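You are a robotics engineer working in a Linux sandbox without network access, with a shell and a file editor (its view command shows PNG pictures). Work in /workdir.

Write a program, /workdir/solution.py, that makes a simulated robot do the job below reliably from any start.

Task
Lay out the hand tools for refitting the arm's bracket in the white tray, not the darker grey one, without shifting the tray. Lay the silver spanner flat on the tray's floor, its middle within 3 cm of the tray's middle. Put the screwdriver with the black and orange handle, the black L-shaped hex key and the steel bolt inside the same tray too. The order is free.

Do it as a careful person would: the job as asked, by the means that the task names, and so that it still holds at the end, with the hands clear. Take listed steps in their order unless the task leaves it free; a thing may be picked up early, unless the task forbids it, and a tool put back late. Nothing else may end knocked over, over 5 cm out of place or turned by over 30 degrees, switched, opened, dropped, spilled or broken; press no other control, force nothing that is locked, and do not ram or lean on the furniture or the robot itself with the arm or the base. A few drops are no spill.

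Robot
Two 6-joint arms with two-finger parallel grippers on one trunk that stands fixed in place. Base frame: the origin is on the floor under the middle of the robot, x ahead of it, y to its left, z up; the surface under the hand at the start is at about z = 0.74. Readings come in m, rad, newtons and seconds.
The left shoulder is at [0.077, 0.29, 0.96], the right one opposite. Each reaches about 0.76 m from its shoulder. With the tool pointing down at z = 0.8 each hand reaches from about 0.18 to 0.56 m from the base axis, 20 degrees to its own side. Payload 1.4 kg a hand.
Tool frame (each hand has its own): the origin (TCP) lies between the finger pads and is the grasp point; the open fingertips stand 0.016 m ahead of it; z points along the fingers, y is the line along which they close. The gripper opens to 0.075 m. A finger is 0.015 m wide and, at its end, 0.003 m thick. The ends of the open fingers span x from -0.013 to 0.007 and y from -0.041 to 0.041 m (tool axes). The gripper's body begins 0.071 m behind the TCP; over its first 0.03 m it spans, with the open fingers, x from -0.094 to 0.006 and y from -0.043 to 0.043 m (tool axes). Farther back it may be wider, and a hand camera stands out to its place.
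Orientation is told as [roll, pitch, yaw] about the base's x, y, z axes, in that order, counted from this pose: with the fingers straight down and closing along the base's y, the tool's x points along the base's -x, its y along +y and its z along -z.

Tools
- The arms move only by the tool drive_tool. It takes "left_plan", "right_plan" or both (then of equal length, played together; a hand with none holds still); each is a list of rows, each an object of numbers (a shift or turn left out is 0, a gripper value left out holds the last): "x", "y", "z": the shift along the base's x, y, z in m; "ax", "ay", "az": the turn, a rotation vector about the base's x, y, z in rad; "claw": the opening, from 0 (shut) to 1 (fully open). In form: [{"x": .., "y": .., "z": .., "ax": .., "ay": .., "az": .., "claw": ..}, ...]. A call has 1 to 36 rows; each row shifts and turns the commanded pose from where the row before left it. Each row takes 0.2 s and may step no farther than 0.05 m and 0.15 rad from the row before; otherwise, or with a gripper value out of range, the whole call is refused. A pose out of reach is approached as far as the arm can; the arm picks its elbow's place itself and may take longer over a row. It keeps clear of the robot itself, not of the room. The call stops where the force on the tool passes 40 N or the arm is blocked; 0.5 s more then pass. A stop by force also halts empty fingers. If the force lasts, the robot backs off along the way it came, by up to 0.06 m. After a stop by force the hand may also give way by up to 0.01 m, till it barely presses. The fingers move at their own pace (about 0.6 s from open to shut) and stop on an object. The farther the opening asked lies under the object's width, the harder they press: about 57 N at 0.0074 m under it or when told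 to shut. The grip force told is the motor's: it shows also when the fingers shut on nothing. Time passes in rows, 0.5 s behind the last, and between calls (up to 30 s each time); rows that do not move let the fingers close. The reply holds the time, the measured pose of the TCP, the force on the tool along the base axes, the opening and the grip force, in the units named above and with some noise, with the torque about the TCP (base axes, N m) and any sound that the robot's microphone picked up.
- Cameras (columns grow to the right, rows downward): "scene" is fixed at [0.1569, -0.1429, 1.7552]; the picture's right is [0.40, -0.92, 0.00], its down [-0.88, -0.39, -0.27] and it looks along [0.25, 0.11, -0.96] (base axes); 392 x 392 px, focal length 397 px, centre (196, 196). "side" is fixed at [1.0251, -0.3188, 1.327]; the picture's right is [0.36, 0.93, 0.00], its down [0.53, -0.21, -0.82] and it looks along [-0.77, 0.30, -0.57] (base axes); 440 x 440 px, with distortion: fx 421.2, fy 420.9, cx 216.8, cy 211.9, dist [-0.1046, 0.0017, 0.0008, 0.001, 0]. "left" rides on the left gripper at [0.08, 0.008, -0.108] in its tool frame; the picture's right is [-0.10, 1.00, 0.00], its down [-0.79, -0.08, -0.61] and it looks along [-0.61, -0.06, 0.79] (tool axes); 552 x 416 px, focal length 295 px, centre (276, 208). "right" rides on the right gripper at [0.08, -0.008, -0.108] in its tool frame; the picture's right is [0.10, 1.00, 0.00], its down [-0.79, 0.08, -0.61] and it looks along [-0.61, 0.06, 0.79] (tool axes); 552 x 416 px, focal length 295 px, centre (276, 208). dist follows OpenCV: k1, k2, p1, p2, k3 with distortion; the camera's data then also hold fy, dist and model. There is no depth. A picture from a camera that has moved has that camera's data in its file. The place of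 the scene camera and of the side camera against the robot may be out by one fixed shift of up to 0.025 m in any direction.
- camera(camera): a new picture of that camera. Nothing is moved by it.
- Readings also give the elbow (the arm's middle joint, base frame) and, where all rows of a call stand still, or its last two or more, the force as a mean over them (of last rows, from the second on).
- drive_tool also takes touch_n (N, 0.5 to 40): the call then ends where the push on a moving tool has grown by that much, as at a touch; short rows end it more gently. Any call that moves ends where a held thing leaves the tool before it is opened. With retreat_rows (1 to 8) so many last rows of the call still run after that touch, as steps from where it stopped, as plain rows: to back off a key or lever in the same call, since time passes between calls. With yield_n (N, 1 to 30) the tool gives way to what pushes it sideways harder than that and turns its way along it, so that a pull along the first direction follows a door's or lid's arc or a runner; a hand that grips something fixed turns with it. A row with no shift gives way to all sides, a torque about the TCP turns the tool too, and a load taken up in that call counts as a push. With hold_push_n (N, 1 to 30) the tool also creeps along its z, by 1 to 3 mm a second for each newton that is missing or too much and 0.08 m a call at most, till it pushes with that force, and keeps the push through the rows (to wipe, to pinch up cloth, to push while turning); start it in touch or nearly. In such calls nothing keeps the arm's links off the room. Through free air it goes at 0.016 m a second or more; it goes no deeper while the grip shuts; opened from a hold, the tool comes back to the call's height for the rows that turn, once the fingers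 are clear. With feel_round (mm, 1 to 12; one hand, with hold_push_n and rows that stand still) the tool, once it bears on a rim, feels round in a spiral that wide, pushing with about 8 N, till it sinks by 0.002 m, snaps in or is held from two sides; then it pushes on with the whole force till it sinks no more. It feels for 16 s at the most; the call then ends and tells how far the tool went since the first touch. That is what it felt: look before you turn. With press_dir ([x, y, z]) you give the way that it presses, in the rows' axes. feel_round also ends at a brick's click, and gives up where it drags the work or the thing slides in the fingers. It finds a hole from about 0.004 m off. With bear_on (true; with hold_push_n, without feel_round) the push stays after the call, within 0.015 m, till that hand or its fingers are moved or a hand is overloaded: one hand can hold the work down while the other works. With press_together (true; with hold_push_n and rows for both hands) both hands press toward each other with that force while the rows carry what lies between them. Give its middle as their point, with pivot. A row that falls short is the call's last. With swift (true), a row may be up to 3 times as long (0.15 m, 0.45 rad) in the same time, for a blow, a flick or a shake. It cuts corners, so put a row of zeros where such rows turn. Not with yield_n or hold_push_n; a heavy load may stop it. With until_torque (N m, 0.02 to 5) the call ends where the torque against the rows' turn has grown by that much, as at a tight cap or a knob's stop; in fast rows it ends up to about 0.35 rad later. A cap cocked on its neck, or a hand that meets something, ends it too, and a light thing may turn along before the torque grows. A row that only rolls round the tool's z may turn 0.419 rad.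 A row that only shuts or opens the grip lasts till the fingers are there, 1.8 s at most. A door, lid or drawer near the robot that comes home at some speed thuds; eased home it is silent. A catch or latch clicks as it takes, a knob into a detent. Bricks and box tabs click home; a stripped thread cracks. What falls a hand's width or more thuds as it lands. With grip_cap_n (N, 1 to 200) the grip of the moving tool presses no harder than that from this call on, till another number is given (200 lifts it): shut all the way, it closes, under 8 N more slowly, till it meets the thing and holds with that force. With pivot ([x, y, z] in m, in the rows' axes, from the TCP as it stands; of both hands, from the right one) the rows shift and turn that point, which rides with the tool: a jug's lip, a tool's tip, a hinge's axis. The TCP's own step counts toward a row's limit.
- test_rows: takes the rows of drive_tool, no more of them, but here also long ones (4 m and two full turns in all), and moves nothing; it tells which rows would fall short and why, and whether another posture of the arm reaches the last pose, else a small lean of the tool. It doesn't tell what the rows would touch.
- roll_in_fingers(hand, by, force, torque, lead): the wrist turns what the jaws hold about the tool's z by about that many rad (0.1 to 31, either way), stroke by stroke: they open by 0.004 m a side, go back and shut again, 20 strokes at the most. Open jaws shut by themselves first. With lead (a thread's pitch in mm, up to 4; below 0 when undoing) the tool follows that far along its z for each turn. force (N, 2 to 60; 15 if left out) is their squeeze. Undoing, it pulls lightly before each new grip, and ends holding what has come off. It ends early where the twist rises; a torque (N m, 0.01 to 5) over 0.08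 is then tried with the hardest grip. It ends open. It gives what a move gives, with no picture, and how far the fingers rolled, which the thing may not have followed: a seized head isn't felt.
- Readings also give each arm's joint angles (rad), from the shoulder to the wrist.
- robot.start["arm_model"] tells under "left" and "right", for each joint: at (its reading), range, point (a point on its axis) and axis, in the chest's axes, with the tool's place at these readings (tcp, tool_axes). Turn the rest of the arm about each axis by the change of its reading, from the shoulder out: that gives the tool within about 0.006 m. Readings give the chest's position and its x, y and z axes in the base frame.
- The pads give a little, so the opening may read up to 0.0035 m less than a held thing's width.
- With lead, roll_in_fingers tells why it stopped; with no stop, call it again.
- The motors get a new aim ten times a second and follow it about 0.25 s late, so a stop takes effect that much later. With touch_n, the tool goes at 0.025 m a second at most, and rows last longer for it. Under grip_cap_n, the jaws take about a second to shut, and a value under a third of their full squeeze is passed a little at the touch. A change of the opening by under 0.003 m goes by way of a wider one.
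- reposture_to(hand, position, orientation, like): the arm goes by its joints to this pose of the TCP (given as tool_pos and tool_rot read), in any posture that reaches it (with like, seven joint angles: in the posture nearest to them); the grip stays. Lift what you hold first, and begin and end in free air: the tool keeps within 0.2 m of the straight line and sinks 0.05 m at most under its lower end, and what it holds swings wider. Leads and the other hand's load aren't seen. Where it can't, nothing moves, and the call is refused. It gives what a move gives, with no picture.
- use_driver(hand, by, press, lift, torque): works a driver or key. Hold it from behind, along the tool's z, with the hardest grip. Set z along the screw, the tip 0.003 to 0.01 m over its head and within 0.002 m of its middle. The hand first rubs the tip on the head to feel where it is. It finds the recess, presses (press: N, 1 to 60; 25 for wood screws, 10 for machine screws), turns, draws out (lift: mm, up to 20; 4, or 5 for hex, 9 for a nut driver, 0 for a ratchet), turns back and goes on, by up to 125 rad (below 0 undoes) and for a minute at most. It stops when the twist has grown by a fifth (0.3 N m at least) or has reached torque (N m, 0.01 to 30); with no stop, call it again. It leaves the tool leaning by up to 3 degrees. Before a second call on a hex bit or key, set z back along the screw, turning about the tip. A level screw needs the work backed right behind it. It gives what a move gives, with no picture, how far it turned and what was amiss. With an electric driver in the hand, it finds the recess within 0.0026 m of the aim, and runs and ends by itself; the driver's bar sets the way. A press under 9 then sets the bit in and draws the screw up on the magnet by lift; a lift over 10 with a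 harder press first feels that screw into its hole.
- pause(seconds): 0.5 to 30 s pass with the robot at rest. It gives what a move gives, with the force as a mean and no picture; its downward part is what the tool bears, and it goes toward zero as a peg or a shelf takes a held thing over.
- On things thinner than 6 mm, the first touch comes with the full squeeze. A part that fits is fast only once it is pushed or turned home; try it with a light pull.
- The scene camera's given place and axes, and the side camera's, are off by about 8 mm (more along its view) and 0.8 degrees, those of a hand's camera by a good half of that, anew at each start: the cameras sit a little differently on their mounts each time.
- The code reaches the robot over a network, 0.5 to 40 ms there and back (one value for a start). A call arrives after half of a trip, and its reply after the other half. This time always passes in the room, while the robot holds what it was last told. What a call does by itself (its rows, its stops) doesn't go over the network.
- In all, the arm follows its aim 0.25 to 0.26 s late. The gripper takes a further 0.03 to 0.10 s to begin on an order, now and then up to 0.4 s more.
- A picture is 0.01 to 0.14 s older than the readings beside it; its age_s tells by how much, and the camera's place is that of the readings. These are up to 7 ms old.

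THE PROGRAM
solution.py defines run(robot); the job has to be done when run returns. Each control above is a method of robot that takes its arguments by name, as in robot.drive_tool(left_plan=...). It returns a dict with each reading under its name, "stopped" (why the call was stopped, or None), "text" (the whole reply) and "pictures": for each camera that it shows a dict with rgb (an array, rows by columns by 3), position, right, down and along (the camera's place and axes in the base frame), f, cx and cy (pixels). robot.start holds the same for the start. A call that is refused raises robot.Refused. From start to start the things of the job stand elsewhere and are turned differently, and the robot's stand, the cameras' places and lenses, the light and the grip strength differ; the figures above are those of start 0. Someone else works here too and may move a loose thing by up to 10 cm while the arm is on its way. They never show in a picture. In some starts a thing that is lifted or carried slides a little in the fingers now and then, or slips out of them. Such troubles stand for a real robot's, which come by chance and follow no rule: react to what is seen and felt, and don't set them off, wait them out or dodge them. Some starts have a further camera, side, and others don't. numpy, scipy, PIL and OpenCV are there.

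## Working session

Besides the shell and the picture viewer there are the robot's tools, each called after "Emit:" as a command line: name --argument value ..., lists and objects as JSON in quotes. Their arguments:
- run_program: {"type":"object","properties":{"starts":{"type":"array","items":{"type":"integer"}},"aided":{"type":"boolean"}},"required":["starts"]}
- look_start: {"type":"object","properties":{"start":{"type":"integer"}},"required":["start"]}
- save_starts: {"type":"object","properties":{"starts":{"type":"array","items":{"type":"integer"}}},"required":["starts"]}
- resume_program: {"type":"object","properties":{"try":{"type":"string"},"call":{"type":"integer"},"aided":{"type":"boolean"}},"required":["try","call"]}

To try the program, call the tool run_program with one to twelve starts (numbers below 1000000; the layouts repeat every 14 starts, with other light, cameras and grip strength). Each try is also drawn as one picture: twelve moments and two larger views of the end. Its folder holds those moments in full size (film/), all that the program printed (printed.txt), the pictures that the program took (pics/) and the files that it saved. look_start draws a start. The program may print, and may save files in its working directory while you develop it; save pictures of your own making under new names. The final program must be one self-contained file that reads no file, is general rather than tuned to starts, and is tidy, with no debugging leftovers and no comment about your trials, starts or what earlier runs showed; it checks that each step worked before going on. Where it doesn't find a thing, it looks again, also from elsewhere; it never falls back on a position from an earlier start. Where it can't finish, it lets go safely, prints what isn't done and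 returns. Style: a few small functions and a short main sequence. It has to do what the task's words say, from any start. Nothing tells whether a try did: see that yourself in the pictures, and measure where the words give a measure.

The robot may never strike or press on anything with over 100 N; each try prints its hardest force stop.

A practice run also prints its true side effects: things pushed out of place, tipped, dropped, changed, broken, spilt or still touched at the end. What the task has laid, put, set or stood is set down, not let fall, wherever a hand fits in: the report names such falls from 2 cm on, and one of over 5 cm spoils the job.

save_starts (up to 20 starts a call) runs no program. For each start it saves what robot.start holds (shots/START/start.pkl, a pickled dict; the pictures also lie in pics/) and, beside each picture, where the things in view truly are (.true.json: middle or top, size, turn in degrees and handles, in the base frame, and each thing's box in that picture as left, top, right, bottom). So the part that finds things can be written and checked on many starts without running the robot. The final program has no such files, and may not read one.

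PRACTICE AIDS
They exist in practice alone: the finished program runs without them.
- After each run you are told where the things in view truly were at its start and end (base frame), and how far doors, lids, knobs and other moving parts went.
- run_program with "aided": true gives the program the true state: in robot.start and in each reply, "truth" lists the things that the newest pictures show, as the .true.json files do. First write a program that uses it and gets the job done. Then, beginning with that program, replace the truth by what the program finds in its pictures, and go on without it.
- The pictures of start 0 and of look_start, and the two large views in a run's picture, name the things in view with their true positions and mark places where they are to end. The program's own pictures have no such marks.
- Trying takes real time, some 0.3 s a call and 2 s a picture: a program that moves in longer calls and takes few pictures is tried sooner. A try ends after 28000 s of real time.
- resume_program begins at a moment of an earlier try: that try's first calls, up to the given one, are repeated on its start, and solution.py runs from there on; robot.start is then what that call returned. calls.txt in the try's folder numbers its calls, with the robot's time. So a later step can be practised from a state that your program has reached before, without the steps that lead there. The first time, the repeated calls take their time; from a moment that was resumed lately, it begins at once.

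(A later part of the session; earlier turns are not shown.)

```bash
cd /workdir && sed -n 1,380p core.py
```

```text
"""Lay the spanner, the screwdriver, the hex key and the bolt out in the white tray.

The hand cameras are calibrated on their own fingertips and the table's grain. Things are found by
fitting their outlines to top views of the table. A pose on the table is (x, y, yaw, mirror).
The hand frame is the base frame turned by the hand's (roll, pitch, yaw), with its origin at the TCP.
"""
import itertools
from collections import namedtuple

import cv2
import numpy as np
from scipy.optimize import least_squares
from scipy.spatial import cKDTree
from scipy.spatial.transform import Rotation

TABLE = 0.74
WORK_AREA = ((0.10, -0.68), (0.86, 0.62))
PIXEL = 0.001
TRAY_HALF, FLOOR_HALF = np.array([0.15, 0.12]), np.array([0.135, 0.105])
RIM, FLOOR = 0.035, 0.003
TIP, FULL_OPENING, PLAY = 0.016, 0.075, 0.022
LOW = TABLE + TIP
HOVER, CARRY = LOW + 0.05, LOW + 0.07
TILTS, ROLLS = np.radians([0, 10, 18, 25, 32, -12]), np.radians([0, 12, -12])
SURE, FAIR = 0.7, 0.55

# Places from which a hand looks: x, y toward its own side, z and forward tilt.
PARK = (0.27, 0.36, 0.99, 0.0)
SURVEY = ((0.25, 0.17, 0.99, 0.0), (0.39, 0.15, 0.96, 0.0), (0.43, 0.33, 0.95, 0.0), PARK)
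FAR_SURVEY = ((0.50, 0.10, 0.93, 0.45), (0.57, 0.28, 0.92, 0.5), (0.55, 0.42, 0.92, 0.5), (0.40, 0.42, 0.96, 0.0))

# A tool's x runs along it, and grips are places on that line. Its parts are rods: cue, two ends, radius.
Tool = namedtuple("Tool", "name height width grips around parts")
SPANNER = Tool("spanner", 0.005, 0.012, (0, -0.022, 0.022, -0.042, 0.042), "bare", (
    ("steel", -0.062, 0, 0.062, 0, 0.006), ("any", -0.076, 0, -0.075, 0, 0.011), ("any", 0.070, 0, 0.071, 0, 0.0125)))
SCREWDRIVER = Tool("screwdriver", 0.0155, 0.032, (0,), "not black", (
    ("black", -0.016, 0, 0.014, 0, 0.015), ("orange", -0.044, -0.006, -0.044, 0.006, 0.010),
    ("orange", 0.039, -0.002, 0.039, 0.002, 0.010), ("any", 0.054, 0, 0.147, 0, 0.0028)))
HEX_KEY = Tool("hex key", 0.0025, 0.005, (0, -0.02), "not black", (
    ("black", -0.052, 0, 0.032, 0, 0.0027), ("black", 0.038, 0.006, 0.038, 0.031, 0.0027)))
BOLT = Tool("bolt", 0.008, 0.010, (0,), "bare", (
    ("steel", -0.021, 0, 0.021, 0, 0.005), ("steel", -0.0285, -0.006, -0.0285, 0.006, 0.0037)))
TOOLS = (SPANNER, SCREWDRIVER, HEX_KEY, BOLT)

Grasp = namedtuple("Grasp", "arm offset flip tilt roll")


class Setback(Exception):
    """A step did not work."""


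# ---------------------------------------------------------------- plane geometry

def wrap(angle):
    return (angle + np.pi) % (2 * np.pi) - np.pi


def grid(*ranges):
    return np.stack(np.meshgrid(*ranges, indexing="ij"), -1).reshape(-1, len(ranges))


def steps(reach, step):
    count = int(reach / step + 1e-9)
    return np.arange(-count, count + 1) * step


def combine(places, turns):
    return np.c_[np.repeat(places, len(turns), 0), np.tile(turns, (len(places), 1))]


def at_height(poses, height):
    return np.concatenate([poses[..., :2], np.full(poses.shape[:-1] + (1,), height)], -1)


def place_points(poses, points):
    """Points of a thing's own frame, on the table for each of the poses."""
    x, y, yaw, mirror = (np.asarray(poses)[..., k, None] for k in range(4))
    u, v = points[:, 0], points[:, 1] * mirror
    return np.stack([x + u * np.cos(yaw) - v * np.sin(yaw), y + u * np.sin(yaw) + v * np.cos(yaw)], -1)


def tray_margin(tray, points, half):
    """How far points lie inside a rectangle about the tray's middle; below 0 outside."""
    c, s = np.cos(tray[2]), np.sin(tray[2])
    return (half - abs((points - tray[:2]) @ [[c, -s], [s, c]])).min(-1)


def discs(tool, spacing=0.008):
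    """The tool's footprint as rows of x, y and radius."""
    return np.vstack([np.linspace((u0, v0, r), (u1, v1, r), 2 + int(np.hypot(u1 - u0, v1 - v0) / spacing))
                      for _, u0, v0, u1, v1, r in tool.parts])


def gap_to_tools(points, poses):
    """Distance from points to the nearest of the tools at the given poses."""
    gap = np.full(points.shape[:-1], np.inf)
    for tool, pose in poses.items():
        distance, nearest = cKDTree(place_points(pose, discs(tool))).query(points)
        gap = np.minimum(gap, distance - discs(tool)[nearest, 2])
    return gap


# ---------------------------------------------------------------- pictures

def axes(picture):
    return np.column_stack([picture["right"], picture["down"], picture["along"]])


def project(picture, points):
    ray = (points - picture["position"]) @ axes(picture)
    return ray[..., :2] / np.maximum(ray[..., 2:], 1e-3) * picture["f"] + (picture["cx"], picture["cy"])


def on_table(picture, pixels, height=TABLE):
    ray = np.c_[(pixels - (picture["cx"], picture["cy"])) / picture["f"], np.ones(len(pixels))] @ axes(picture).T
    return picture["position"][:2] + ray[:, :2] * (height - picture["position"][2]) / ray[:, 2:]


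def ramp(value, low, high):
    return np.clip((value - low) / (high - low), 0, 1)


def colour_cues(rgb, seen):
    """Maps from 0 to 1 of what each pixel looks like, judged against the wood and its surroundings."""
    def shades(image):
        level = np.log(image + np.float32(8))
        return level.mean(2), level[..., 0] - level[..., 2], level[..., 0] - level[..., 1]
    (light, warm, red), (ground_light, ground_warm, _) = shades(rgb), shades(cv2.medianBlur(rgb, 101))
    wood = seen & (warm > 0.35) & (warm < 1.25) & (red < 0.5) & (light > 3.9)
    wood_light, wood_warm, wood_red = (np.median(x[wood]) for x in (light, warm, red)) if wood.any() else (5, 0.7, 0.25)
    edges = cv2.morphologyEx(light, cv2.MORPH_GRADIENT, cv2.getStructuringElement(cv2.MORPH_CROSS, (3, 3)))
    edges = cv2.erode(cv2.dilate(edges, np.ones((5, 5))), np.ones((9, 9)))
    on_white = ramp(wood_warm - ground_warm, 0.25, 0.4) * ramp(ground_light - wood_light, -0.4, -0.2)
    against_white = np.maximum(ramp(ground_light - light, 0.22, 0.42), ramp(edges, 0.07, 0.17))
    grey = ramp(wood_warm - warm, 0.25, 0.4) * ramp(warm, -0.5, -0.3) * ramp(red, -0.3, -0.15)
    steel = np.maximum(ramp(ground_warm - warm, 0.1, 0.3), on_white * against_white * ramp(wood_warm - warm, 0.1, 0.3))
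    black = ramp(np.maximum(ground_light, wood_light - 0.2) - light, 0.35, 0.7)
    orange = ramp(red - wood_red, 0.1, 0.2) * ramp(-red, -1.1, -0.9) * ramp(warm, 0.5, 0.7)
    anything = np.maximum.reduce([steel, black, orange])
    pale = grey * ramp(light - wood_light, -0.8, -0.5)
    return {"steel": steel, "black": black, "orange": orange, "any": anything, "bare": 1 - anything,
            "not black": 1 - black, "pale": pale, "not pale": 1 - pale, "white": grey * ramp(light - wood_light, -0.2, 0.05)}


class TopView:
    """A picture redrawn as seen from above, with cues from -1 (no) over 0 (hidden) to 1 (yes)."""

    def __init__(self, picture, area=WORK_AREA):
        self.picture, self.corner = picture, np.array(area[0])
        x, y = np.meshgrid(*(np.arange(low, high, PIXEL) for low, high in zip(*area)), indexing="ij")
        pixels = np.float32(project(picture, np.dstack([x, y, np.full_like(x, TABLE)])) - 0.5)
        clear = picture.get("clear", np.ones(picture["rgb"].shape[:2], np.uint8))
        self.seen = np.pad(cv2.remap(clear, pixels, None, cv2.INTER_NEAREST)[1:-1, 1:-1] > 0, 1)
        self.rgb = cv2.remap(picture["rgb"], pixels, None, cv2.INTER_LINEAR, borderMode=cv2.BORDER_REFLECT)
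        self.cues = {name: np.where(self.seen, 2 * cv2.blur(cue, (3, 3)) - 1, 0)
                     for name, cue in colour_cues(self.rgb, self.seen).items()}

    def parallax(self, points, height, power=1):
        eye = self.picture["position"]
        return eye[:2] + (points - eye[:2]) * ((eye[2] - TABLE) / (eye[2] - TABLE - height)) ** power

    def score(self, template, poses):
        """How well the template agrees with the view at each pose: 1 at best, 0 for no evidence."""
        total = 0
        for cue, points, height, weight in template:
            cell = np.rint((self.parallax(place_points(poses, points), height) - self.corner) / PIXEL).astype(int)
            cell = np.clip(cell, 0, np.array(self.seen.shape) - 1)
            total = total + weight * self.cues[cue][cell[..., 0], cell[..., 1]].mean(-1)
        return total

    def peaks(self, cue, radius, height, count):
        """Places, some millimetres apart, where the cue is strongest."""
        strength = cv2.GaussianBlur(np.float32(self.cues[cue]), (0, 0), 0.7 * radius / PIXEL)
        strength += 0.7 * cv2.GaussianBlur(np.float32(self.cues["bare"]), (0, 0), 2.5 * radius / PIXEL) * (strength > -0.4)
        rows, columns = np.array(strength.shape) // 5
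        cells = strength[:rows * 5, :columns * 5].reshape(rows, 5, columns, 5).swapaxes(1, 2).reshape(-1, 25)
        best = np.argsort(-cells.max(1))[:count]
        cell = np.c_[divmod(best, columns)] * 5 + np.c_[divmod(cells[best].argmax(1), 5)]
        return self.parallax(self.corner + cell * PIXEL, height, -1)


# ---------------------------------------------------------------- finding things

def tool_template(tool, spacing):
    """Weighted sample points: each part shows its cue, and bare ground lies all round."""
    points = grid(steps(0.16, 0.001), steps(0.045, 0.001))
    outline = discs(tool, 0.001)
    gap = (np.linalg.norm(points[:, None] - outline[:, :2], axis=2) - outline[:, 2]).min(1)
    template = [(tool.around, points[abs(gap - ring) < 0.0005][::int(spacing / 0.001) | 1], tool.height, weight)
                for ring, weight in ((0.003, 0.15), (0.007, 0.35))]
    sizes = [np.sqrt(np.hypot(u1 - u0, v1 - v0) + 2 * r) for _, u0, v0, u1, v1, r in tool.parts]
    for (cue, u0, v0, u1, v1, r), size in zip(tool.parts, sizes):
        length = np.hypot(u1 - u0, v1 - v0)
        rod = grid(np.linspace(-0.6 * r, length + 0.6 * r, 3 + int(length / spacing)), [-0.55 * r, 0, 0.55 * r])
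        pose = (u0, v0, np.arctan2(v1 - v0, u1 - u0), 1)
        template.append((cue, place_points(pose, rod), tool.height, 0.5 * size / sum(sizes)))
    return template


def tray_template():
    def frame(inset):
        half = TRAY_HALF - inset
        return np.vstack([grid(steps(TRAY_HALF[0] - 0.02, 0.02), [-half[1], half[1]]),
                          grid([-half[0], half[0]], steps(TRAY_HALF[1] - 0.02, 0.02))])
    return [("white", grid(steps(0.1, 0.033), steps(0.07, 0.035)), FLOOR, 0.2),
            ("pale", np.vstack([frame(0.002), frame(0.008)]), RIM, 0.35),
            ("not pale", np.vstack([frame(-0.002), frame(-0.008), frame(-0.02)]), RIM, 0.45)]


COARSE = {tool: tool_template(tool, 0.012) for tool in TOOLS}
FINE = {tool: tool_template(tool, 0.002) for tool in TOOLS}
TRAY = tray_template()


def climb(score, pose, shifts, radius):
    """Improve a pose by ever finer steps; returns its score and the pose."""
    moves = grid(*[[0, -1, 1, -2, 2]] * 3, [0])
    for shift in shifts:
        poses = pose + moves * (shift, shift, shift / radius, 0)
        scores = score(poses)
        pose = poses[scores.argmax()]
    return scores.max(), pose


def fit_tray(views, near=None):
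    """The tray's best pose over all views, searched all over the table or close to a pose."""
    def score(poses):
        drift = 0 if near is None else np.linalg.norm((poses - near) * (1, 1, 0.15, 0), axis=1)
        return sum(view.score(TRAY, poses) for view in views) - 0.3 * drift
    if near is None:
        poses = grid(np.arange(0.3, 0.75, 0.015), steps(0.45, 0.015), np.radians(steps(90, 10)), [1])
    else:
        poses = near + grid(steps(0.12, 0.012), steps(0.12, 0.012), steps(0.5, 0.1), [0])
    return climb(score, poses[score(poses).argmax()], (0.006, 0.004, 0.002, 0.001), 0.15)


def distance(poses, pose):
    """How far poses are from a pose, with a turn counted at an arm of 10 cm."""
    return np.linalg.norm(wrap(poses - pose) * (1, 1, 0.1, 1), axis=-1)


def fit_tool(view, tool, tray, others, expected=None):
    """The tool's best pose in one view, off the tray's wall and the other tools, favouring the expected one."""
    cue, *_, radius = tool.parts[0]
    places = view.peaks(cue, radius, tool.height, 900)
    turns = grid(np.radians(np.arange(-180, 180, 6)), [1, -1] if tool is HEX_KEY else [1])
    poses = combine(places[gap_to_tools(places, others) > 0.002], turns)
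    body = discs(tool, 0.02)

    def score(poses, template=FINE[tool]):
        margin = tray_margin(tray, place_points(poses, body), TRAY_HALF)
        return view.score(template, poses) - 0.3 * ((margin > -0.002) & (margin < 0.012)).mean(1)
    starts = list(poses[np.argsort(-score(poses, COARSE[tool]))[:12]])
    fits = [climb(score, start, (0.002, 0.001, 0.0005), 0.05) for start in starts]
    if expected is not None:
        agreement, pose = climb(score, expected, (0.005, 0.003, 0.002, 0.001, 0.0005), 0.05)
        fits.append((agreement + 0.1, pose))
    return max(fits, key=lambda fit: fit[0], default=(0, None))


# ---------------------------------------------------------------- the arms

def hand_outline(opening):
    """Corner points of the two fingers and of the gripper's body, in the hand frame."""
    finger = np.array([(-0.007, 0, -TIP), (-0.007, 0.003, -TIP), (0.010, 0, -TIP), (-0.007, 0.024, 0.05),
                       (-0.007, 0.027, 0.07), (-0.007, 0, 0.07), (0.09, 0, 0.06), (0.09, 0.026, 0.06)])
    finger[:, 1] += opening / 2
    half = max(0.052, opening / 2 + 0.027)
    return finger, finger * (1, -1, 1), grid([-0.007, 0.094], [-half, half], [0.064, 0.1])


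class Arm:
    """One arm with its gripper and camera. A hand is the matrix of the hand frame's true axes."""

    def __init__(self, robot, name):
        self.robot, self.name, self.reading = robot, name, robot.start
        self.side = 1 if name == "left" else -1
        self.base = np.array([0.06, 0.3 * self.side, 0.96])
        along, right = np.array([0.6095, -0.0597 * self.side, -0.7905]), np.array([0.0975 * self.side, 0.9952, 0])
        self.mount = np.array([-0.08, 0.008 * self.side, 0.1076])
        self.mount_axes = np.column_stack([right, np.cross(along, right), along])
        self.mount_error, self.wrist_error = np.zeros(3), np.zeros(3)

    @property
    def position(self):
        return np.array(self.reading[self.name + "_tool_pos"])

    @property
    def opening(self):
        return self.reading[self.name + "_opening"]

    def wrist(self, position, hand):
        """The wrist's centre from the shoulder, the arm's outward direction and the last link's axes."""
        centre = position + hand @ (0.044, 0, 0.1664) - self.base
        out = centre * (1, 1, 0) / np.linalg.norm(centre[..., :2], axis=-1, keepdims=True)
        ahead = np.cross(np.cross((0, 0, 1), out), hand[..., 2])
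        ahead /= np.linalg.norm(ahead, axis=-1, keepdims=True)
        return centre, out, np.stack([ahead, np.cross(hand[..., 2], ahead), hand[..., 2]], -1)

    def misturn(self, position, hand, error):
        """The hand turned by an error that is fixed in the arm's last link."""
        link = self.wrist(position, hand)[2]
        return link @ Rotation.from_rotvec(error).as_matrix() @ link.swapaxes(-1, -2) @ hand

    def strain(self, position, true_hand):
        """A cost that rises as the arm stretches out, and is infinite near the end of a joint's travel."""
        cost = np.where((position + true_hand @ self.mount)[..., 0] > 0.12, 0, np.inf)
        for hand in (true_hand, self.misturn(position, true_hand, -self.wrist_error)):
            centre, out, link = self.wrist(position, hand)
            lean = np.arctan2(link[..., 2, 0], (link[..., 0] * out).sum(-1))
            far = (centre * out).sum(-1) - 0.02 - 0.074 * np.sin(lean)
            high = centre[..., 2] + 0.074 * np.cos(lean)
            bend = np.arccos(np.clip((far ** 2 + high ** 2 - 0.264 ** 2 - 0.2524 ** 2) / (2 * 0.264 * 0.2524), -1, 1))
            shoulder = np.arctan2(far, high) - np.arctan2(0.2524 * np.sin(bend), 0.264 + 0.2524 * np.cos(bend))
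            pitch = np.pi - lean - shoulder - bend - 0.24
            roll = np.arccos(np.clip((hand[..., 0] * link[..., 0]).sum(-1), -1, 1))
            free = (bend > 0.5) & (bend < 2.6) & (abs(pitch) < 1.5) & (roll < 1.95) & (hand[..., 0, 0] > -0.9)
            cost = cost + np.where(free, 2 * np.maximum(0, 1 - bend) ** 2, np.inf)
        return cost

    def drive(self, rows):
        for first in range(0, len(rows), 36):
            self.reading = self.robot.drive_tool(**{self.name + "_plan": rows[first:first + 36]})
            if self.reading["stopped"]:
                raise Setback(f"the {self.name} hand was stopped")

    def move(self, position, hand=None, opening=None, pace=0.04):
        """Go smoothly along a straight line from where the hand is read to be."""
        start = np.r_[self.position, self.reading[self.name + "_tool_rot"]]
        goal = np.r_[position, start[3:]]
        if hand is not None:
            goal[3:] = Rotation.from_matrix(self.misturn(goal[:3], hand, -self.wrist_error)).as_euler("xyz")
        span = goal - start
        share = np.linspace(0, 1, 2 + int(1.5 * max(np.linalg.norm(span[:3]) / pace, abs(span[3:]).sum() / 0.14)))
        path = start + np.outer(share ** 2 * (3 - 2 * share), span)
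        turns = Rotation.from_euler("xyz", path[:, 3:])
        rows = [dict(zip(("x", "y", "z", "ax", "ay", "az"), map(float, row)))
                for row in np.c_[np.diff(path[:, :3], axis=0), (turns[1:] * turns[:-1].inv()).as_rotvec()]]
        if opening is not None:
            rows[0]["claw"] = opening / FULL_OPENING
        self.drive(rows)

    def rise(self, height):
        for _ in range(3):
            if self.position[2] < height - 0.005:
                self.move(at_height(self.position, height), pace=0.025)

    def visit(self, station):
        x, y, z, tilt = station
        goal = np.array([x, y * self.side, z])
        if np.linalg.norm(self.position - goal) > 0.02:
            self.rise(CARRY)
            self.move(goal, Rotation.from_euler("y", -tilt).as_matrix(), FULL_OPENING)

    def set_opening(self, opening):
        self.drive([{"claw": opening / FULL_OPENING}])

    def lower(self, target, hand=None):
        """Step down until the soft arm no longer follows; returns how far over the target that is."""
        stalls, left = 0, self.position[2] - target[2]
        while stalls < (3 if left < 0.006 else 4) and left > -0.012:
            step = 0.003 if stalls else float(np.clip(left / 3, 0.003, 0.012))
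            if left > 0.007 and not stalls:
                self.move(target + (0, 0, left - step), hand)
            else:
                self.drive([{"z": -step}])
            sunk, left = left - (self.position[2] - target[2]), self.position[2] - target[2]
            stalls = stalls + 1 if sunk < 0.35 * step else 0
        return left

    def snapshot(self):
        self.drive([{}, {}])
        return self.robot.camera(camera=self.name)["pictures"][self.name]

    def corrected(self, picture, wrist_error, jitter=np.zeros(6)):
        """The picture with its camera's true pose."""
        hand = axes(picture) @ self.mount_axes.T
        position = picture["position"] - hand @ self.mount
        hand = self.misturn(position, hand, wrist_error + jitter[:3])
        right, down, along = (hand @ self.mount_axes).T
```

```bash
cd /workdir && sed -n 380,800p core.py
```

```text
        right, down, along = (hand @ self.mount_axes).T
        position = position + jitter[3:] + hand @ (self.mount + self.mount_error)
        return dict(picture, position=position, right=right, down=down, along=along)

    def in_hand_frame(self, picture, mount_error):
        right, down, along = self.mount_axes.T
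        return dict(picture, position=self.mount + mount_error, right=right, down=down, along=along)

    def view(self, picture=None, area=WORK_AREA):
        """A top view from this hand's camera, with the gripper blanked out."""
        picture = picture or self.snapshot()
        clear = np.ones(picture["rgb"].shape[:2], np.uint8)
        for part in hand_outline(self.opening):
            corners = project(self.in_hand_frame(picture, self.mount_error), part)
            cv2.fillConvexPoly(clear, cv2.convexHull(np.int32(corners)), 0)
        return TopView(dict(self.corrected(picture, self.wrist_error), clear=cv2.erode(clear, np.ones((5, 5)))), area)


# ---------------------------------------------------------------- calibration

def find_mount_error(arm, pictures):
    """How far the camera sits off its place, from the open fingertips: dark in all the pictures."""
    red = np.max([cv2.GaussianBlur(picture["rgb"][..., 0], (3, 3), 0) for picture in pictures], 0)
    dark = cv2.morphologyEx(np.uint8(red < 0.5 * np.median(red[:130])), cv2.MORPH_OPEN, np.ones((3, 3)))
    labels = cv2.connectedComponents(dark)[1]
    gripper = labels == np.bincount(labels[dark > 0], minlength=1).argmax()
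    seen = []
    for first, last in ((120, 272), (280, 432)):
        rows, columns = np.nonzero(gripper[:, first:last])
        if not len(rows):
            return np.zeros(3)
        seen.append((first + 0.5 + columns[rows <= rows.min() + 2].mean(), rows.min()))
    tips = np.array([(-0.006, -0.039, -0.0135), (-0.006, 0.039, -0.0135)])
    fit = least_squares(lambda e: (project(arm.in_hand_frame(pictures[0], e), tips) - seen).ravel(), np.zeros(3))
    return fit.x if fit.cost < 8 and np.linalg.norm(fit.x) < 0.03 else np.zeros(3)


def grain(view):
    """The view's fine texture, and the places around which it is all wood."""
    wood = np.uint8((view.cues["bare"] > 0) & (view.cues["pale"] < 0))
    wood = cv2.erode(cv2.morphologyEx(wood, cv2.MORPH_CLOSE, np.ones((3, 3))), np.ones((35, 35)))
    blue = np.float32(view.rgb[..., 2])
    return cv2.GaussianBlur(blue, (0, 0), 1) - cv2.GaussianBlur(blue, (0, 0), 4), wood


def shared_pixels(first, second):
    """The pixels at which the pictures of two views show the same grain, or None if there are few."""
    (texture, wood), (other, other_wood), pairs = grain(first), grain(second), []
    for i, j in np.argwhere((wood & other_wood)[60:-60:14, 60:-60:14]) * 14 + 60:
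        window, patch = other[i - 56:i + 57, j - 56:j + 57], texture[i - 16:i + 17, j - 16:j + 17]
        _, best, _, (dj, di) = cv2.minMaxLoc(cv2.matchTemplate(window, patch, cv2.TM_CCOEFF_NORMED))
        if best > 0.6:
            pairs.append(((i, j), (i + di - 40, j + dj - 40)))
    if len(pairs) < 15:
        return None
    places = first.corner + np.array(pairs) * PIXEL
    places = places[cv2.findHomography(places[:, 0], places[:, 1], cv2.RANSAC, 0.0015)[1].ravel() > 0]
    pixels = [project(view.picture, at_height(places[:, k], TABLE)) for k, view in enumerate((first, second))]
    return pixels if len(places) >= 15 else None


def find_wrist_error(arm, pictures):
    """The turn of the hand against its readings that makes the pictures agree on the table's grain."""
    views = [arm.view(picture) for picture in pictures]
    links = [(i, j, shared_pixels(views[i], views[j])) for i, j in itertools.combinations(range(len(views)), 2)]

    def misfit(unknown):
        jitter = unknown[3:].reshape(-1, 6)
        cameras = [arm.corrected(picture, unknown[:3], row) for picture, row in zip(pictures, jitter)]
        gaps = [(on_table(cameras[i], pixels[0]) - on_table(cameras[j], pixels[1])).ravel() / 0.001
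                for i, j, pixels in links if pixels]
        return np.concatenate(gaps + [unknown[:3] / 0.05, (jitter / np.repeat([0.007, 0.003], 3)).ravel()])
    return least_squares(misfit, np.zeros(3 + 6 * len(pictures)), loss="soft_l1").x[:3]


def calibrate(arm):
    """Look over the table, calibrate the hand's camera on those pictures and return their top views."""
    pictures = []
    for station in SURVEY:
        arm.visit(station)
        pictures.append(arm.snapshot())
    arm.mount_error = find_mount_error(arm, pictures)
    arm.wrist_error = find_wrist_error(arm, pictures)
    return [arm.view(picture) for picture in pictures]


# ---------------------------------------------------------------- planning

def hand_at(grasp, poses, height):
    """The position and the axes of a hand that grasps a tool lying at these poses."""
    position = at_height(place_points(poses, np.array([(grasp.offset, 0)]))[..., 0, :], height)
    heading = Rotation.from_rotvec(np.multiply.outer(poses[..., 2] + grasp.flip, (0, 0, 1)))
    return position, heading.as_matrix() @ Rotation.from_euler("yx", (-grasp.tilt, grasp.roll)).as_matrix()


def crowding(body, poses, tray, others):
    """A cost that rises as a body of discs comes near the tray's wall or the other tools."""
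    points = place_points(poses, body)
    to_wall = np.maximum(tray_margin(tray, points, FLOOR_HALF), -tray_margin(tray, points, TRAY_HALF))
    to_wall, to_tools = ((gap - body[:, 2]).min(-1) for gap in (to_wall, gap_to_tools(points, others)))
    return 3 * np.maximum(0, 1 - to_wall / 0.025) ** 2 + 2 * np.maximum(0, 1 - to_tools / 0.025) ** 2


def effort(tool, grasp, poses, tray, others):
    """The cost of having a hand at a tool that lies at these poses: its lean, its reach and its fingers' room."""
    cost = grasp.tilt ** 2 + 0.5 * (grasp.tilt < 0) + 5 * abs(grasp.offset) + abs(grasp.roll)
    cost = cost + sum(grasp.arm.strain(*hand_at(grasp, poses, height)) for height in (LOW, CARRY))
    along = grasp.offset + np.cos(grasp.flip) * np.array([-0.012, 0.006, 0.024])
    fingers = grid(along, np.array([-0.5, 0.5]) * (tool.width + PLAY), [0.005])
    cost[np.isfinite(cost)] += 0.5 * crowding(fingers, poses[np.isfinite(cost)], tray, others)
    return cost


def grasps(arms, tool, pose, tray, others):
    """The ways of taking the tool across its length, with their costs, the best first."""
    ways = itertools.starmap(Grasp, itertools.product(arms, tool.grips, (0, np.pi), TILTS, ROLLS))
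    found = [(effort(tool, grasp, pose[None], tray, others)[0] + 10 * abs(grasp.roll)
              + np.linalg.norm(pose[:2] - grasp.arm.base[:2]), grasp) for grasp in ways]
    return sorted((way for way in found if np.isfinite(way[0])), key=lambda way: way[0])


def spots_for(tool, pose, tray, others):
    """The poses in which the tool could lie in the tray, and their costs."""
    half = (0.01, 0.01) if tool is SPANNER else FLOOR_HALF - 0.03
    places = place_points(tray, grid(steps(half[0], 0.01), steps(half[1], 0.01)))
    spots = combine(places, grid(np.radians(np.arange(-180, 180, 10)), [pose[3]]))
    spots = spots[tray_margin(tray, place_points(spots, discs(tool)), FLOOR_HALF).min(1) > 0.008]
    costs = crowding(discs(tool, 0.012), spots, tray, others) + np.linalg.norm(spots[:, :2] - pose[:2], axis=1)
    costs += 0.1 * abs(wrap(spots[:, 2] - pose[2]))
    return spots, costs + 100 * (tool is SPANNER) * np.linalg.norm(spots[:, :2] - tray[:2], axis=1)


def routes(tool, ways, spots, costs, tray, others, slack=0):
    """For the spots within slack of the best: the whole cost, the grasp at the start and at the end."""
    totals, best = np.full(len(spots), np.inf), np.empty((len(spots), 2), object)
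    for (cost, grasp), roll in itertools.product(ways, ROLLS):
        turned, bounds = grasp._replace(roll=roll), cost + costs + abs(roll - grasp.roll)
        rivals = np.flatnonzero(bounds < np.minimum(totals, totals.min() + slack))
        if len(rivals):
            whole = bounds[rivals] + effort(tool, turned, spots[rivals], tray, others)
            for k, total in zip(rivals, whole):
                if total < totals[k]:
                    totals[k], best[k, 0], best[k, 1] = total, grasp, turned
    return totals, best


# ---------------------------------------------------------------- the job

class Job:
    """What is known of the tray and the tools, and the steps that change it."""

    def __init__(self, robot):
        self.robot, self.arms = robot, [Arm(robot, "right"), Arm(robot, "left")]
        self.tray, self.poses, self.scene_shift = None, {}, np.zeros(3)

    def others(self, tool):
        return {other: pose for other, pose in self.poses.items() if other is not tool}

    def in_tray(self, tool):
        body = discs(tool)
        return (tray_margin(self.tray, place_points(self.poses[tool], body), TRAY_HALF) - body[:, 2]).min() > 0.002

    def is_laid(self, tool):
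        return tool in self.poses and self.in_tray(tool) and (
            tool is not SPANNER or np.linalg.norm(self.poses[tool][:2] - self.tray[:2]) < 0.021)

    def park(self, but=None):
        for arm in self.arms:
            if arm is not but:
                arm.visit(PARK)

    def scene_view(self):
        self.park()
        picture = self.robot.camera(camera="scene")["pictures"]["scene"]
        return TopView(dict(picture, position=picture["position"] + self.scene_shift))

    def all_views(self):
        """Views of the table, taken as they are asked for, the likeliest first."""
        for stations in (SURVEY[1::-1], SURVEY[2:], FAR_SURVEY):
            for arm in self.arms:
                self.park(but=arm)
                for station in stations:
                    arm.visit(station)
                    yield arm.view()
            yield self.scene_view()

    def survey(self):
        self.park()
        views = [view for arm in self.arms for view in calibrate(arm)]
        score, in_scene = fit_tray([self.scene_view()])
        total, self.tray = fit_tray(views, in_scene if score > FAIR else None)
        print("tray", score, in_scene, total, self.tray)
        if score > FAIR:
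            self.scene_shift[:2] = (self.tray - in_scene)[:2]
        self.find(TOOLS, itertools.chain(views, self.all_views()))

    def find(self, tools, views):
        """Look through views until the tools are found for sure; those that aren't seen become unknown."""
        scores = dict.fromkeys(tools, FAIR)
        expected = {tool: self.poses.pop(tool, None) for tool in tools}
        for view in views:
            for tool in tools:
                if scores[tool] < SURE:
                    others = {other: pose for other, pose in self.others(tool).items() if scores.get(other, 1) > SURE}
                    score, pose = fit_tool(view, tool, self.tray, others, expected[tool])
                    print("fit", tool.name, round(score, 2), pose)
                    if score > scores[tool]:
                        scores[tool], self.poses[tool] = score, pose
            if min(scores.values()) > SURE:
                break

    def look_at(self, arm, tool):
        """Find the tool again in a picture of this hand; returns how far it is from where it was thought to be."""
        expected = self.poses[tool]
        self.find([tool], [arm.view(area=(expected[:2] - 0.28, expected[:2] + 0.28))])
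        if tool not in self.poses:
            raise Setback("it is not where it was expected")
        return distance(self.poses[tool], expected)

    def look_from_above(self, tool, grasp):
        position, hand = hand_at(grasp, self.poses[tool], LOW)
        grasp.arm.rise(CARRY)
        grasp.arm.move(position + hand @ (-0.03, 0, 0.1), hand, FULL_OPENING)
        return self.look_at(grasp.arm, tool)

    def room_for_screwdriver(self, spanner_spots):
        """What it would cost to bring the screwdriver, for each way of laying the spanner."""
        if SCREWDRIVER not in self.poses or self.is_laid(SCREWDRIVER):
            return 0
        pose = self.poses[SCREWDRIVER]
        spots, costs = spots_for(SCREWDRIVER, pose, self.tray, {})
        ways = grasps(self.arms, SCREWDRIVER, pose, self.tray, {})
        totals = np.minimum(routes(SCREWDRIVER, ways, spots, costs, self.tray, {}, np.inf)[0], 10)
        best = np.argsort(totals)[:400]
        return [(totals[best] + crowding(discs(SCREWDRIVER, 0.02), spots[best], self.tray, {SPANNER: spanner})).min()
                for spanner in spanner_spots]

    def plan(self, tool, held=None):
        """The best grasp, the spot in the tray, and the grasp as it is when the tool is set down there."""
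        pose, others = self.poses[tool], self.others(tool)
        ways = [(0, held)] if held else grasps(self.arms, tool, pose, self.tray, others)
        spots, costs = spots_for(tool, pose, self.tray, others)
        if tool is SPANNER:
            costs += self.room_for_screwdriver(spots)
        totals, best = routes(tool, ways, spots, costs, self.tray, others)
        if not np.isfinite(totals.min()):
            raise Setback("no hand can bring it to the tray")
        k = totals.argmin()
        print("plan", tool.name, best[k, 0].arm.name, "cost", totals[k].round(2), best[k, 0].offset, np.degrees(best[k, 0][2:]).round(), np.degrees(best[k, 1].roll).round(), spots[k])
        return best[k, 0], spots[k], best[k, 1]

    def approach(self, tool):
        """Bring a hand over the tool, following it if it has moved; returns the grasp."""
        for _ in range(4):
            grasp = self.plan(tool)[0]
            self.park(but=grasp.arm)
            if self.look_from_above(tool, grasp) < 0.02:
                grasp.arm.move(*hand_at(grasp, self.poses[tool], HOVER), tool.width + PLAY)
                if self.look_at(grasp.arm, tool) < 0.01:
                    return grasp
        raise Setback("it does not stay in one place")

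    def check_hold(self, arm, tool):
        if not max(0.001, tool.width - 0.008) < arm.opening < tool.width + 0.006:
            raise Setback("it is not in the fingers")

    def pick(self, tool, grasp):
        arm = grasp.arm
        left = arm.lower(*hand_at(grasp, self.poses[tool], LOW + FLOOR * self.in_tray(tool)))
        print("down", round(left, 4))
        if left > 0.008:
            raise Setback("the fingers met something above the table")
        arm.drive([{"z": 0.004}])
        arm.set_opening(0)
        self.check_hold(arm, tool)
        arm.rise(CARRY)
        self.check_hold(arm, tool)

    def put(self, tool, held):
        arm = held.arm
        _, spot, grasp = self.plan(tool, held)
        arm.move(*hand_at(grasp, spot, CARRY), pace=0.03)
        self.check_hold(arm, tool)
        print("tray", fit_tray([arm.view()], self.tray), self.tray)
        left = arm.lower(*hand_at(grasp, spot, LOW + FLOOR))
        print("landed", round(left, 4))
        self.check_hold(arm, tool)
        arm.drive([{"z": 0.004}])
        arm.set_opening(tool.width + 0.014)
        self.poses[tool] = spot
        self.look_from_above(tool, grasp._replace(offset=0))

    def let_go(self):
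        """Set down whatever a hand still holds, and lift the hands clear."""
        for arm in self.arms:
            if arm.reading[arm.name + "_gripper_force"] > 5 and arm.opening > 0.001:
                arm.lower(at_height(arm.position, LOW))
                arm.set_opening(min(FULL_OPENING, arm.opening + 0.014))
            arm.rise(CARRY)

    def transfer(self, tool):
        try:
            if tool in self.poses:
                grasp = self.approach(tool)
                self.pick(tool, grasp)
                self.put(tool, grasp)
                return
        except Setback as trouble:
            print(f"{tool.name}: {trouble}")
            self.let_go()
        self.find([tool], self.all_views())


def run(robot):
    job = Job(robot)
    job.survey()
    for _ in range(2):
        for tool in TOOLS:
            for _ in range(3):
                if not job.is_laid(tool):
                    job.transfer(tool)
        job.find(TOOLS, job.all_views())
        if all(job.is_laid(tool) for tool in TOOLS):
            break
    job.park()
    print("not done:", [tool.name for tool in TOOLS if not job.is_laid(tool)])
```

```bash
cd /workdir && cat dev/wrap.py dev/sm.py dev/lg.py dev/tr.py dev/pl.py dev/proj.py dev/cue.py dev/util.py
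```

```text
# ---- development logging
import pickle as _pickle, traceback as _tb, time as _time
np.set_printoptions(precision=4, suppress=True, linewidth=200)
_run, _print, _LOG, _OUT, _JOB = run, print, [], [], []
_NAMES = {"cross screwdriver": "screwdriver", "hex key": "hex key", "bolt": "bolt", "spanner": "spanner", "white tray": "tray"}
def print(*a):
    _OUT.append(" ".join(str(x) for x in a))
_init = Job.__init__
def _newinit(self, robot):
    _init(self, robot); _JOB.append(self)
Job.__init__ = _newinit
class _Robot:
    def __init__(s, r): s.r, s.start, s.Refused, s.last, s.n = r, r.start, r.Refused, {}, 0
    def __getattr__(s, name):
        def call(**k):
            out = getattr(s.r, name)(**k); s.n += 1
            tr = {_NAMES[t["name"]]: t for t in out.get("truth", []) if t["name"] in _NAMES and "centre" in t}
            job = _JOB[0]
            if name == "drive_tool":
                h = "left" if "left_plan" in k else "right"; rows = k[h + "_plan"]
                d = [round(sum(r.get(a, 0) for r in rows), 4) for a in "xyz"]
                if any(rows) :
                    print("   #%d t%.1f" % (s.n, out["time_s"]), h[0], len(rows), d, {a: b for a, b in k.items() if "plan" not in a}, rows[0].get("claw", ""), "->", out[h + "_tool_pos"], out[h + "_tool_rot"], "F", out[h + "_ft_force"], "op", out[h + "_opening"], out[h + "_gripper_force"], (out["stopped"] or "")[:110], [l for l in out["text"].split("\n") if "sound" in l or "short" in l or "heard" in l] or "")
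            if name == "camera":
                c = k["camera"]; arm = [a for a in job.arms if a.name == c]
                _LOG.append(dict(n=s.n, cam=c, pic=out["pictures"][c], truth=tr, tray=job.tray, poses={t.name: p for t, p in job.poses.items()},
                                 arm=arm and dict(mount_error=arm[0].mount_error, wrist_error=arm[0].wrist_error, opening=arm[0].opening, position=arm[0].position)))
                print("   #%d picture %d %s" % (s.n, len(_LOG) - 1, c))
            for n, t in tr.items():
                o = s.last.get(n)
                if o is None or np.abs(np.subtract(o["centre"], t["centre"])).max() > 0.0015 or abs(o["yaw"] - t["yaw"]) > 1.5 or abs(o["tilt"] - t["tilt"]) > 1.5:
                    print("      TRUE", n, t["centre"], "yaw", t["yaw"], "tilt", t["tilt"], t["foot_top_z"]); s.last[n] = t
            return out
        return call
def run(robot):
    t0 = _time.process_time()
    try:
        _run(_Robot(robot))
    except Exception:
        print(_tb.format_exc()); _print(_tb.format_exc())
    cal = {a.name: (a.mount_error, a.wrist_error) for a in _JOB[0].arms}
    print("cal", {k: (v[0] * 1000, np.degrees(v[1])) for k, v in cal.items()}, "cpu", _time.process_time() - t0)
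    _pickle.dump(dict(log=_LOG, cal=cal), open("log.pkl", "wb"))
    open("trace.txt", "w").write("\n".join(_OUT) + "\n")
    _print([l for l in _OUT if "done" in l][-1:])
import sys,glob,re
for d in sorted(sum([glob.glob(f'/workdir/runs/{a}*/trace.txt') for a in sys.argv[1:]],[])):
    print('==',d.split('/')[-2])
    for l in open(d):
        l=l.rstrip()
        if l.startswith('   #') or l.startswith('      TRUE'): continue
        print(re.sub(r' +',' ',l)[:170])
import sys,time,pickle; sys.path.insert(0,'/workdir'); sys.path.insert(0,'/workdir/dev')
from util import load,tile
from core import *
np.set_printoptions(precision=3,suppress=True,linewidth=200)
BY={t.name:t for t in TOOLS}
def loadrun(name):
    import glob
    return pickle.load(open(glob.glob(f'/workdir/runs/{name}*/log.pkl')[0],'rb'))
def mkarm(run,e):
    class Rb: start={e['cam']+'_opening':e['arm']['opening'],e['cam']+'_tool_pos':e['arm']['position']}
    a=Arm(Rb,e['cam']); a.mount_error,a.wrist_error=run['cal'][e['cam']]; return a
def mkview(run,e,area=WORK_AREA):
    if e['cam']=='scene': return TopView(e['pic'],area)
    return mkarm(run,e).view(e['pic'],area)
OFF={'spanner':(0,0),'screwdriver':(-0.047,0),'bolt':(0.003,0),'hex key':(0.007,-0.0153),'tray':(0,0)}
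def truepose(t,name):
    m=-1 if name=='hex key' and t['tilt']>90 else 1
    p=np.array([*t['centre'][:2],np.radians(t['yaw']),m]); p[:2]=place_points(p,np.array([OFF[name]]))[0]; return p
if __name__=='__main__':
    run=loadrun(sys.argv[1]); nc=int(sys.argv[2]); ims=[]
    for i in map(int,sys.argv[3:]):
        im=run['log'][i]['pic']['rgb'][...,::-1].copy(); cv2.putText(im,str(i),(5,20),0,.7,(0,0,255),2); ims.append(im)
    cv2.imwrite('/workdir/dev/m1.png',tile(ims,nc))
from lg import *
def frame(inset,half,step=0.01):
    half = half - inset
    return np.vstack([grid(steps(TRAY_HALF[0] - 0.035, step), [-half[1], half[1]]), grid([-half[0], half[0]], steps(TRAY_HALF[1] - 0.035, step))])
def look(v,cue,poses,points,height):
    cell = np.rint((v.parallax(place_points(poses, points), height) - v.corner) / PIXEL).astype(int)
    cell = np.clip(cell, 0, np.array(v.seen.shape) - 1)
    return v.cues[cue][cell[..., 0], cell[..., 1]]
def sc(v,poses,foot):
    t=0
    for insets,w in (((0.001,0.003,0.008),.4),((-0.001,-0.003,-0.008),-.4)):
        t=t+w*np.minimum(look(v,'pale',poses,np.vstack([frame(i,TRAY_HALF) for i in insets]),RIM),look(v,'pale',poses,np.vstack([frame(i,TRAY_HALF-foot) for i in insets]),0.001)).mean(-1)
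    return t+v.score(TRAY[:1],poses)
for name in sys.argv[1:]:
    run=loadrun(name)
    for i in (0,1,2,4,5,6,8):
        e=run['log'][i]; tp=truepose(run['log'][8]['truth']['tray'],'tray'); v=mkview(run,e); print(name,i,e['cam'][0],end=' ')
        for foot in (0.006,0.012,0.018):
            a=climb(lambda q:sc(v,q,foot),tp,(0.008,0.004,0.002,0.001,0.0005),0.15)
            print('| %.2f'%a[0],((a[1]-tp)[:3]*[1000,1000,57]).round(1),end=' ')
        print()
from lg import *
from util import truth
N={'cross screwdriver':'screwdriver','white tray':'tray'}
def layout(s):
    th={N.get(n,n):t for n,t in truth(s).items()}
    return {n:truepose(t,n) for n,t in th.items() if n in OFF},th
if __name__=='__main__':
  ims=[]
  for s in map(int,sys.argv[1:]) if sys.argv[1:] else range(14):
    P,th=layout(s)
    class Rb: start=load(s)
    job=Job(Rb); job.tray=P['tray']; job.poses={BY[n]:p for n,p in P.items() if n in BY}
    for a in job.arms: a.wrist_error=np.radians([1,-2.5,1])
    im=np.full((330,480,3),255,np.uint8); px=lambda p:(int((0.6-p[1])*400),int((0.9-p[0])*400))
    def draw(t,p,c):
        for q,r in zip(place_points(p,discs(t,.003)),discs(t,.003)[:,2]): cv2.circle(im,px(q),max(1,int(r*400)),c,-1)
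    for h in(TRAY_HALF,FLOOR_HALF): cv2.polylines(im,[np.array([px(q) for q in place_points(job.tray,np.array([(-1,-1),(-1,1),(1,1),(1,-1)])*h)])],True,(0,0,0))
    for n,t in th.items():
        if n not in OFF: cv2.circle(im,px(t['centre']),int(max(t['size'][:2])*200),(200,200,200),1)
    print('layout',s,job.tray); t0=time.time()
    for t,c in zip(TOOLS,((255,0,0),(0,128,255),(0,0,0),(0,160,0))):
        if t not in job.poses: print('unknown',t.name); continue
        draw(t,job.poses[t],c)
        try:
            g,spot,g2=job.plan(t); job.poses[t]=spot; draw(t,spot,c)
            p,h=hand_at(g2,spot,LOW); cv2.line(im,px(p),px(p+h@g.arm.mount),(0,0,255) if g.arm.side<0 else (255,0,255),1)
        except Setback as e: print('FAIL',t.name,e)
    print(round(time.time()-t0,1)); cv2.putText(im,str(s),(5,20),0,.7,(0,0,255),2); ims.append(im)
  cv2.imwrite('/workdir/dev/m1.png',tile(ims,4))
from lg import *
def draw(run,i):
    e=run['log'][i]; a=mkarm(run,e); im=e['pic']['rgb'][...,::-1].copy()
    for pic,col in((a.corrected(e['pic'],a.wrist_error),(0,200,0)),(a.corrected(e['pic'],np.zeros(3)),(255,0,0))):
        for n,t in e['truth'].items():
            p=truepose(t,n)
            if n=='tray':
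                c=np.array([(-1,-1),(-1,1),(1,1),(1,-1),(-1,-1)])*TRAY_HALF; pts=np.vstack([np.linspace(c[k],c[k+1],30) for k in range(4)]); z=.775
            else: pts=discs(BY[n])[:,:2]; z=t['centre'][2]
            for q in project(pic,at_height(place_points(p,pts),z)):
                if abs(q).max()<2000: cv2.circle(im,(int(q[0]),int(q[1])),1,col,-1)
    for part in hand_outline(a.opening):
        cv2.polylines(im,[cv2.convexHull(np.int32(project(a.in_hand_frame(e['pic'],a.mount_error),part)))],True,(0,255,255))
    cv2.putText(im,str(i),(5,20),0,.7,(0,0,255),2); return im
if __name__=='__main__':
    run=loadrun(sys.argv[1]); cv2.imwrite('/workdir/dev/m1.png',tile([draw(run,int(i)) for i in sys.argv[3:]],int(sys.argv[2])))
from lg import *
def show(run,i,name,half=(0.13,0.06),scale=2):
    e=run['log'][i]; tool=BY[name]; tp=truepose(e['truth'][name],name)
    v=mkview(run,e,(tp[:2]-.28,tp[:2]+.28))
    sc,p=climb(lambda q:v.score(FINE[tool],q),tp,(0.006,0.004,0.002,0.001,0.0005),0.05)
    U,V=np.meshgrid(np.arange(-half[0],half[0]+.04,PIXEL/scale),np.arange(-half[1],half[1],PIXEL/scale))
    P=(v.parallax(place_points(p,np.c_[U.ravel(),V.ravel()]),tool.height)-v.corner)/PIXEL
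    P=np.float32(P[:,::-1].reshape(*U.shape,2))
    g=lambda m: cv2.remap(m,P,None,cv2.INTER_LINEAR)
    rgb=g(v.rgb)[...,::-1].copy()
    c=lambda n: np.uint8(127.5*(1+g(np.float32(v.cues[n]))))
    cm=np.dstack([c('steel'),c('black'),c('orange')]); bare=np.dstack([c('bare')]*3)
    for cue,pts,h,w in FINE[tool]:
        for q in pts[::3]: cv2.circle(bare,(int((q[0]+half[0])/PIXEL*scale),int((q[1]+half[1])/PIXEL*scale)),1,(0,0,255) if cue=='bare' else (0,200,0),-1)
    cv2.putText(rgb,f'{i} {sc:.2f} '+' '.join('%.2f'%v.score([(c_,a,b,1)],p) for c_,a,b,w in FINE[tool]),(3,15),0,.5,(255,0,0),1)
    return [rgb,cm,bare]
if __name__=='__main__':
    run=loadrun(sys.argv[1]); ims=[]
    for a in sys.argv[2:]:
        i,n=a.split(':'); ims+=show(run,int(i),{'s':'spanner','d':'screwdriver','k':'hex key','b':'bolt'}[n],(0.1,0.045))
    cv2.imwrite('/workdir/dev/m1.png',tile(ims,3))
import pickle, numpy as np, cv2, json, glob
def load(s): return pickle.load(open(f'/workdir/shots/{s}/start.pkl','rb'))
def truth(s):
    th={}
    for f in glob.glob(f'/workdir/shots/{s}/pics/*.true.json'):
        for t in json.load(open(f))['things']:
            if 'centre' in t and 'size' in t: th[t['name']]=t
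    return th
def project(p,P):
    d=np.asarray(P,float)-p['position']
    z=d@p['along']; x=d@p['right']/z; y=d@p['down']/z
    if 'dist' in p:
        k1,k2,p1,p2,k3=p['dist']; r2=x*x+y*y; k=1+k1*r2+k2*r2**2+k3*r2**3
        x,y=x*k+2*p1*x*y+p2*(r2+2*x*x), y*k+p1*(r2+2*y*y)+2*p2*x*y
    u=p['cx']+p['f']*x; v=p['cy']+p.get('fy',p['f'])*y
    return np.stack([np.where(z>0,u,-1),np.where(z>0,v,-1)],-1)
def ortho(p,x0=0.1,x1=0.8,y0=-0.6,y1=0.55,res=0.0015,z=0.74):
    X,Y=np.meshgrid(np.arange(x0,x1,res),np.arange(y0,y1,res),indexing='ij')
    uv=project(p,np.stack([X,Y,np.full_like(X,z)],-1)).astype(np.float32)-0.5
    return cv2.remap(p['rgb'],uv[...,0],uv[...,1],cv2.INTER_LINEAR)
def rect(t):
    a=np.radians(t['yaw']); u=np.array([np.cos(a),np.sin(a)]); v=np.array([-u[1],u[0]]); c=np.array(t['centre'][:2]); L,W=t['size'][0]/2,t['size'][1]/2
    return np.array([c+u*L+v*W,c+u*L-v*W,c-u*L-v*W,c-u*L+v*W])
def tile(ims,ncol):
    H=max(i.shape[0] for i in ims);W=max(i.shape[1] for i in ims)
    nr=(len(ims)+ncol-1)//ncol
    M=np.zeros((nr*H,ncol*W,3),np.uint8)
    for k,i in enumerate(ims):
        if i.ndim==2: i=np.dstack([i]*3)
        M[k//ncol*H:k//ncol*H+i.shape[0],k%ncol*W:k%ncol*W+i.shape[1]]=i
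    return M
```

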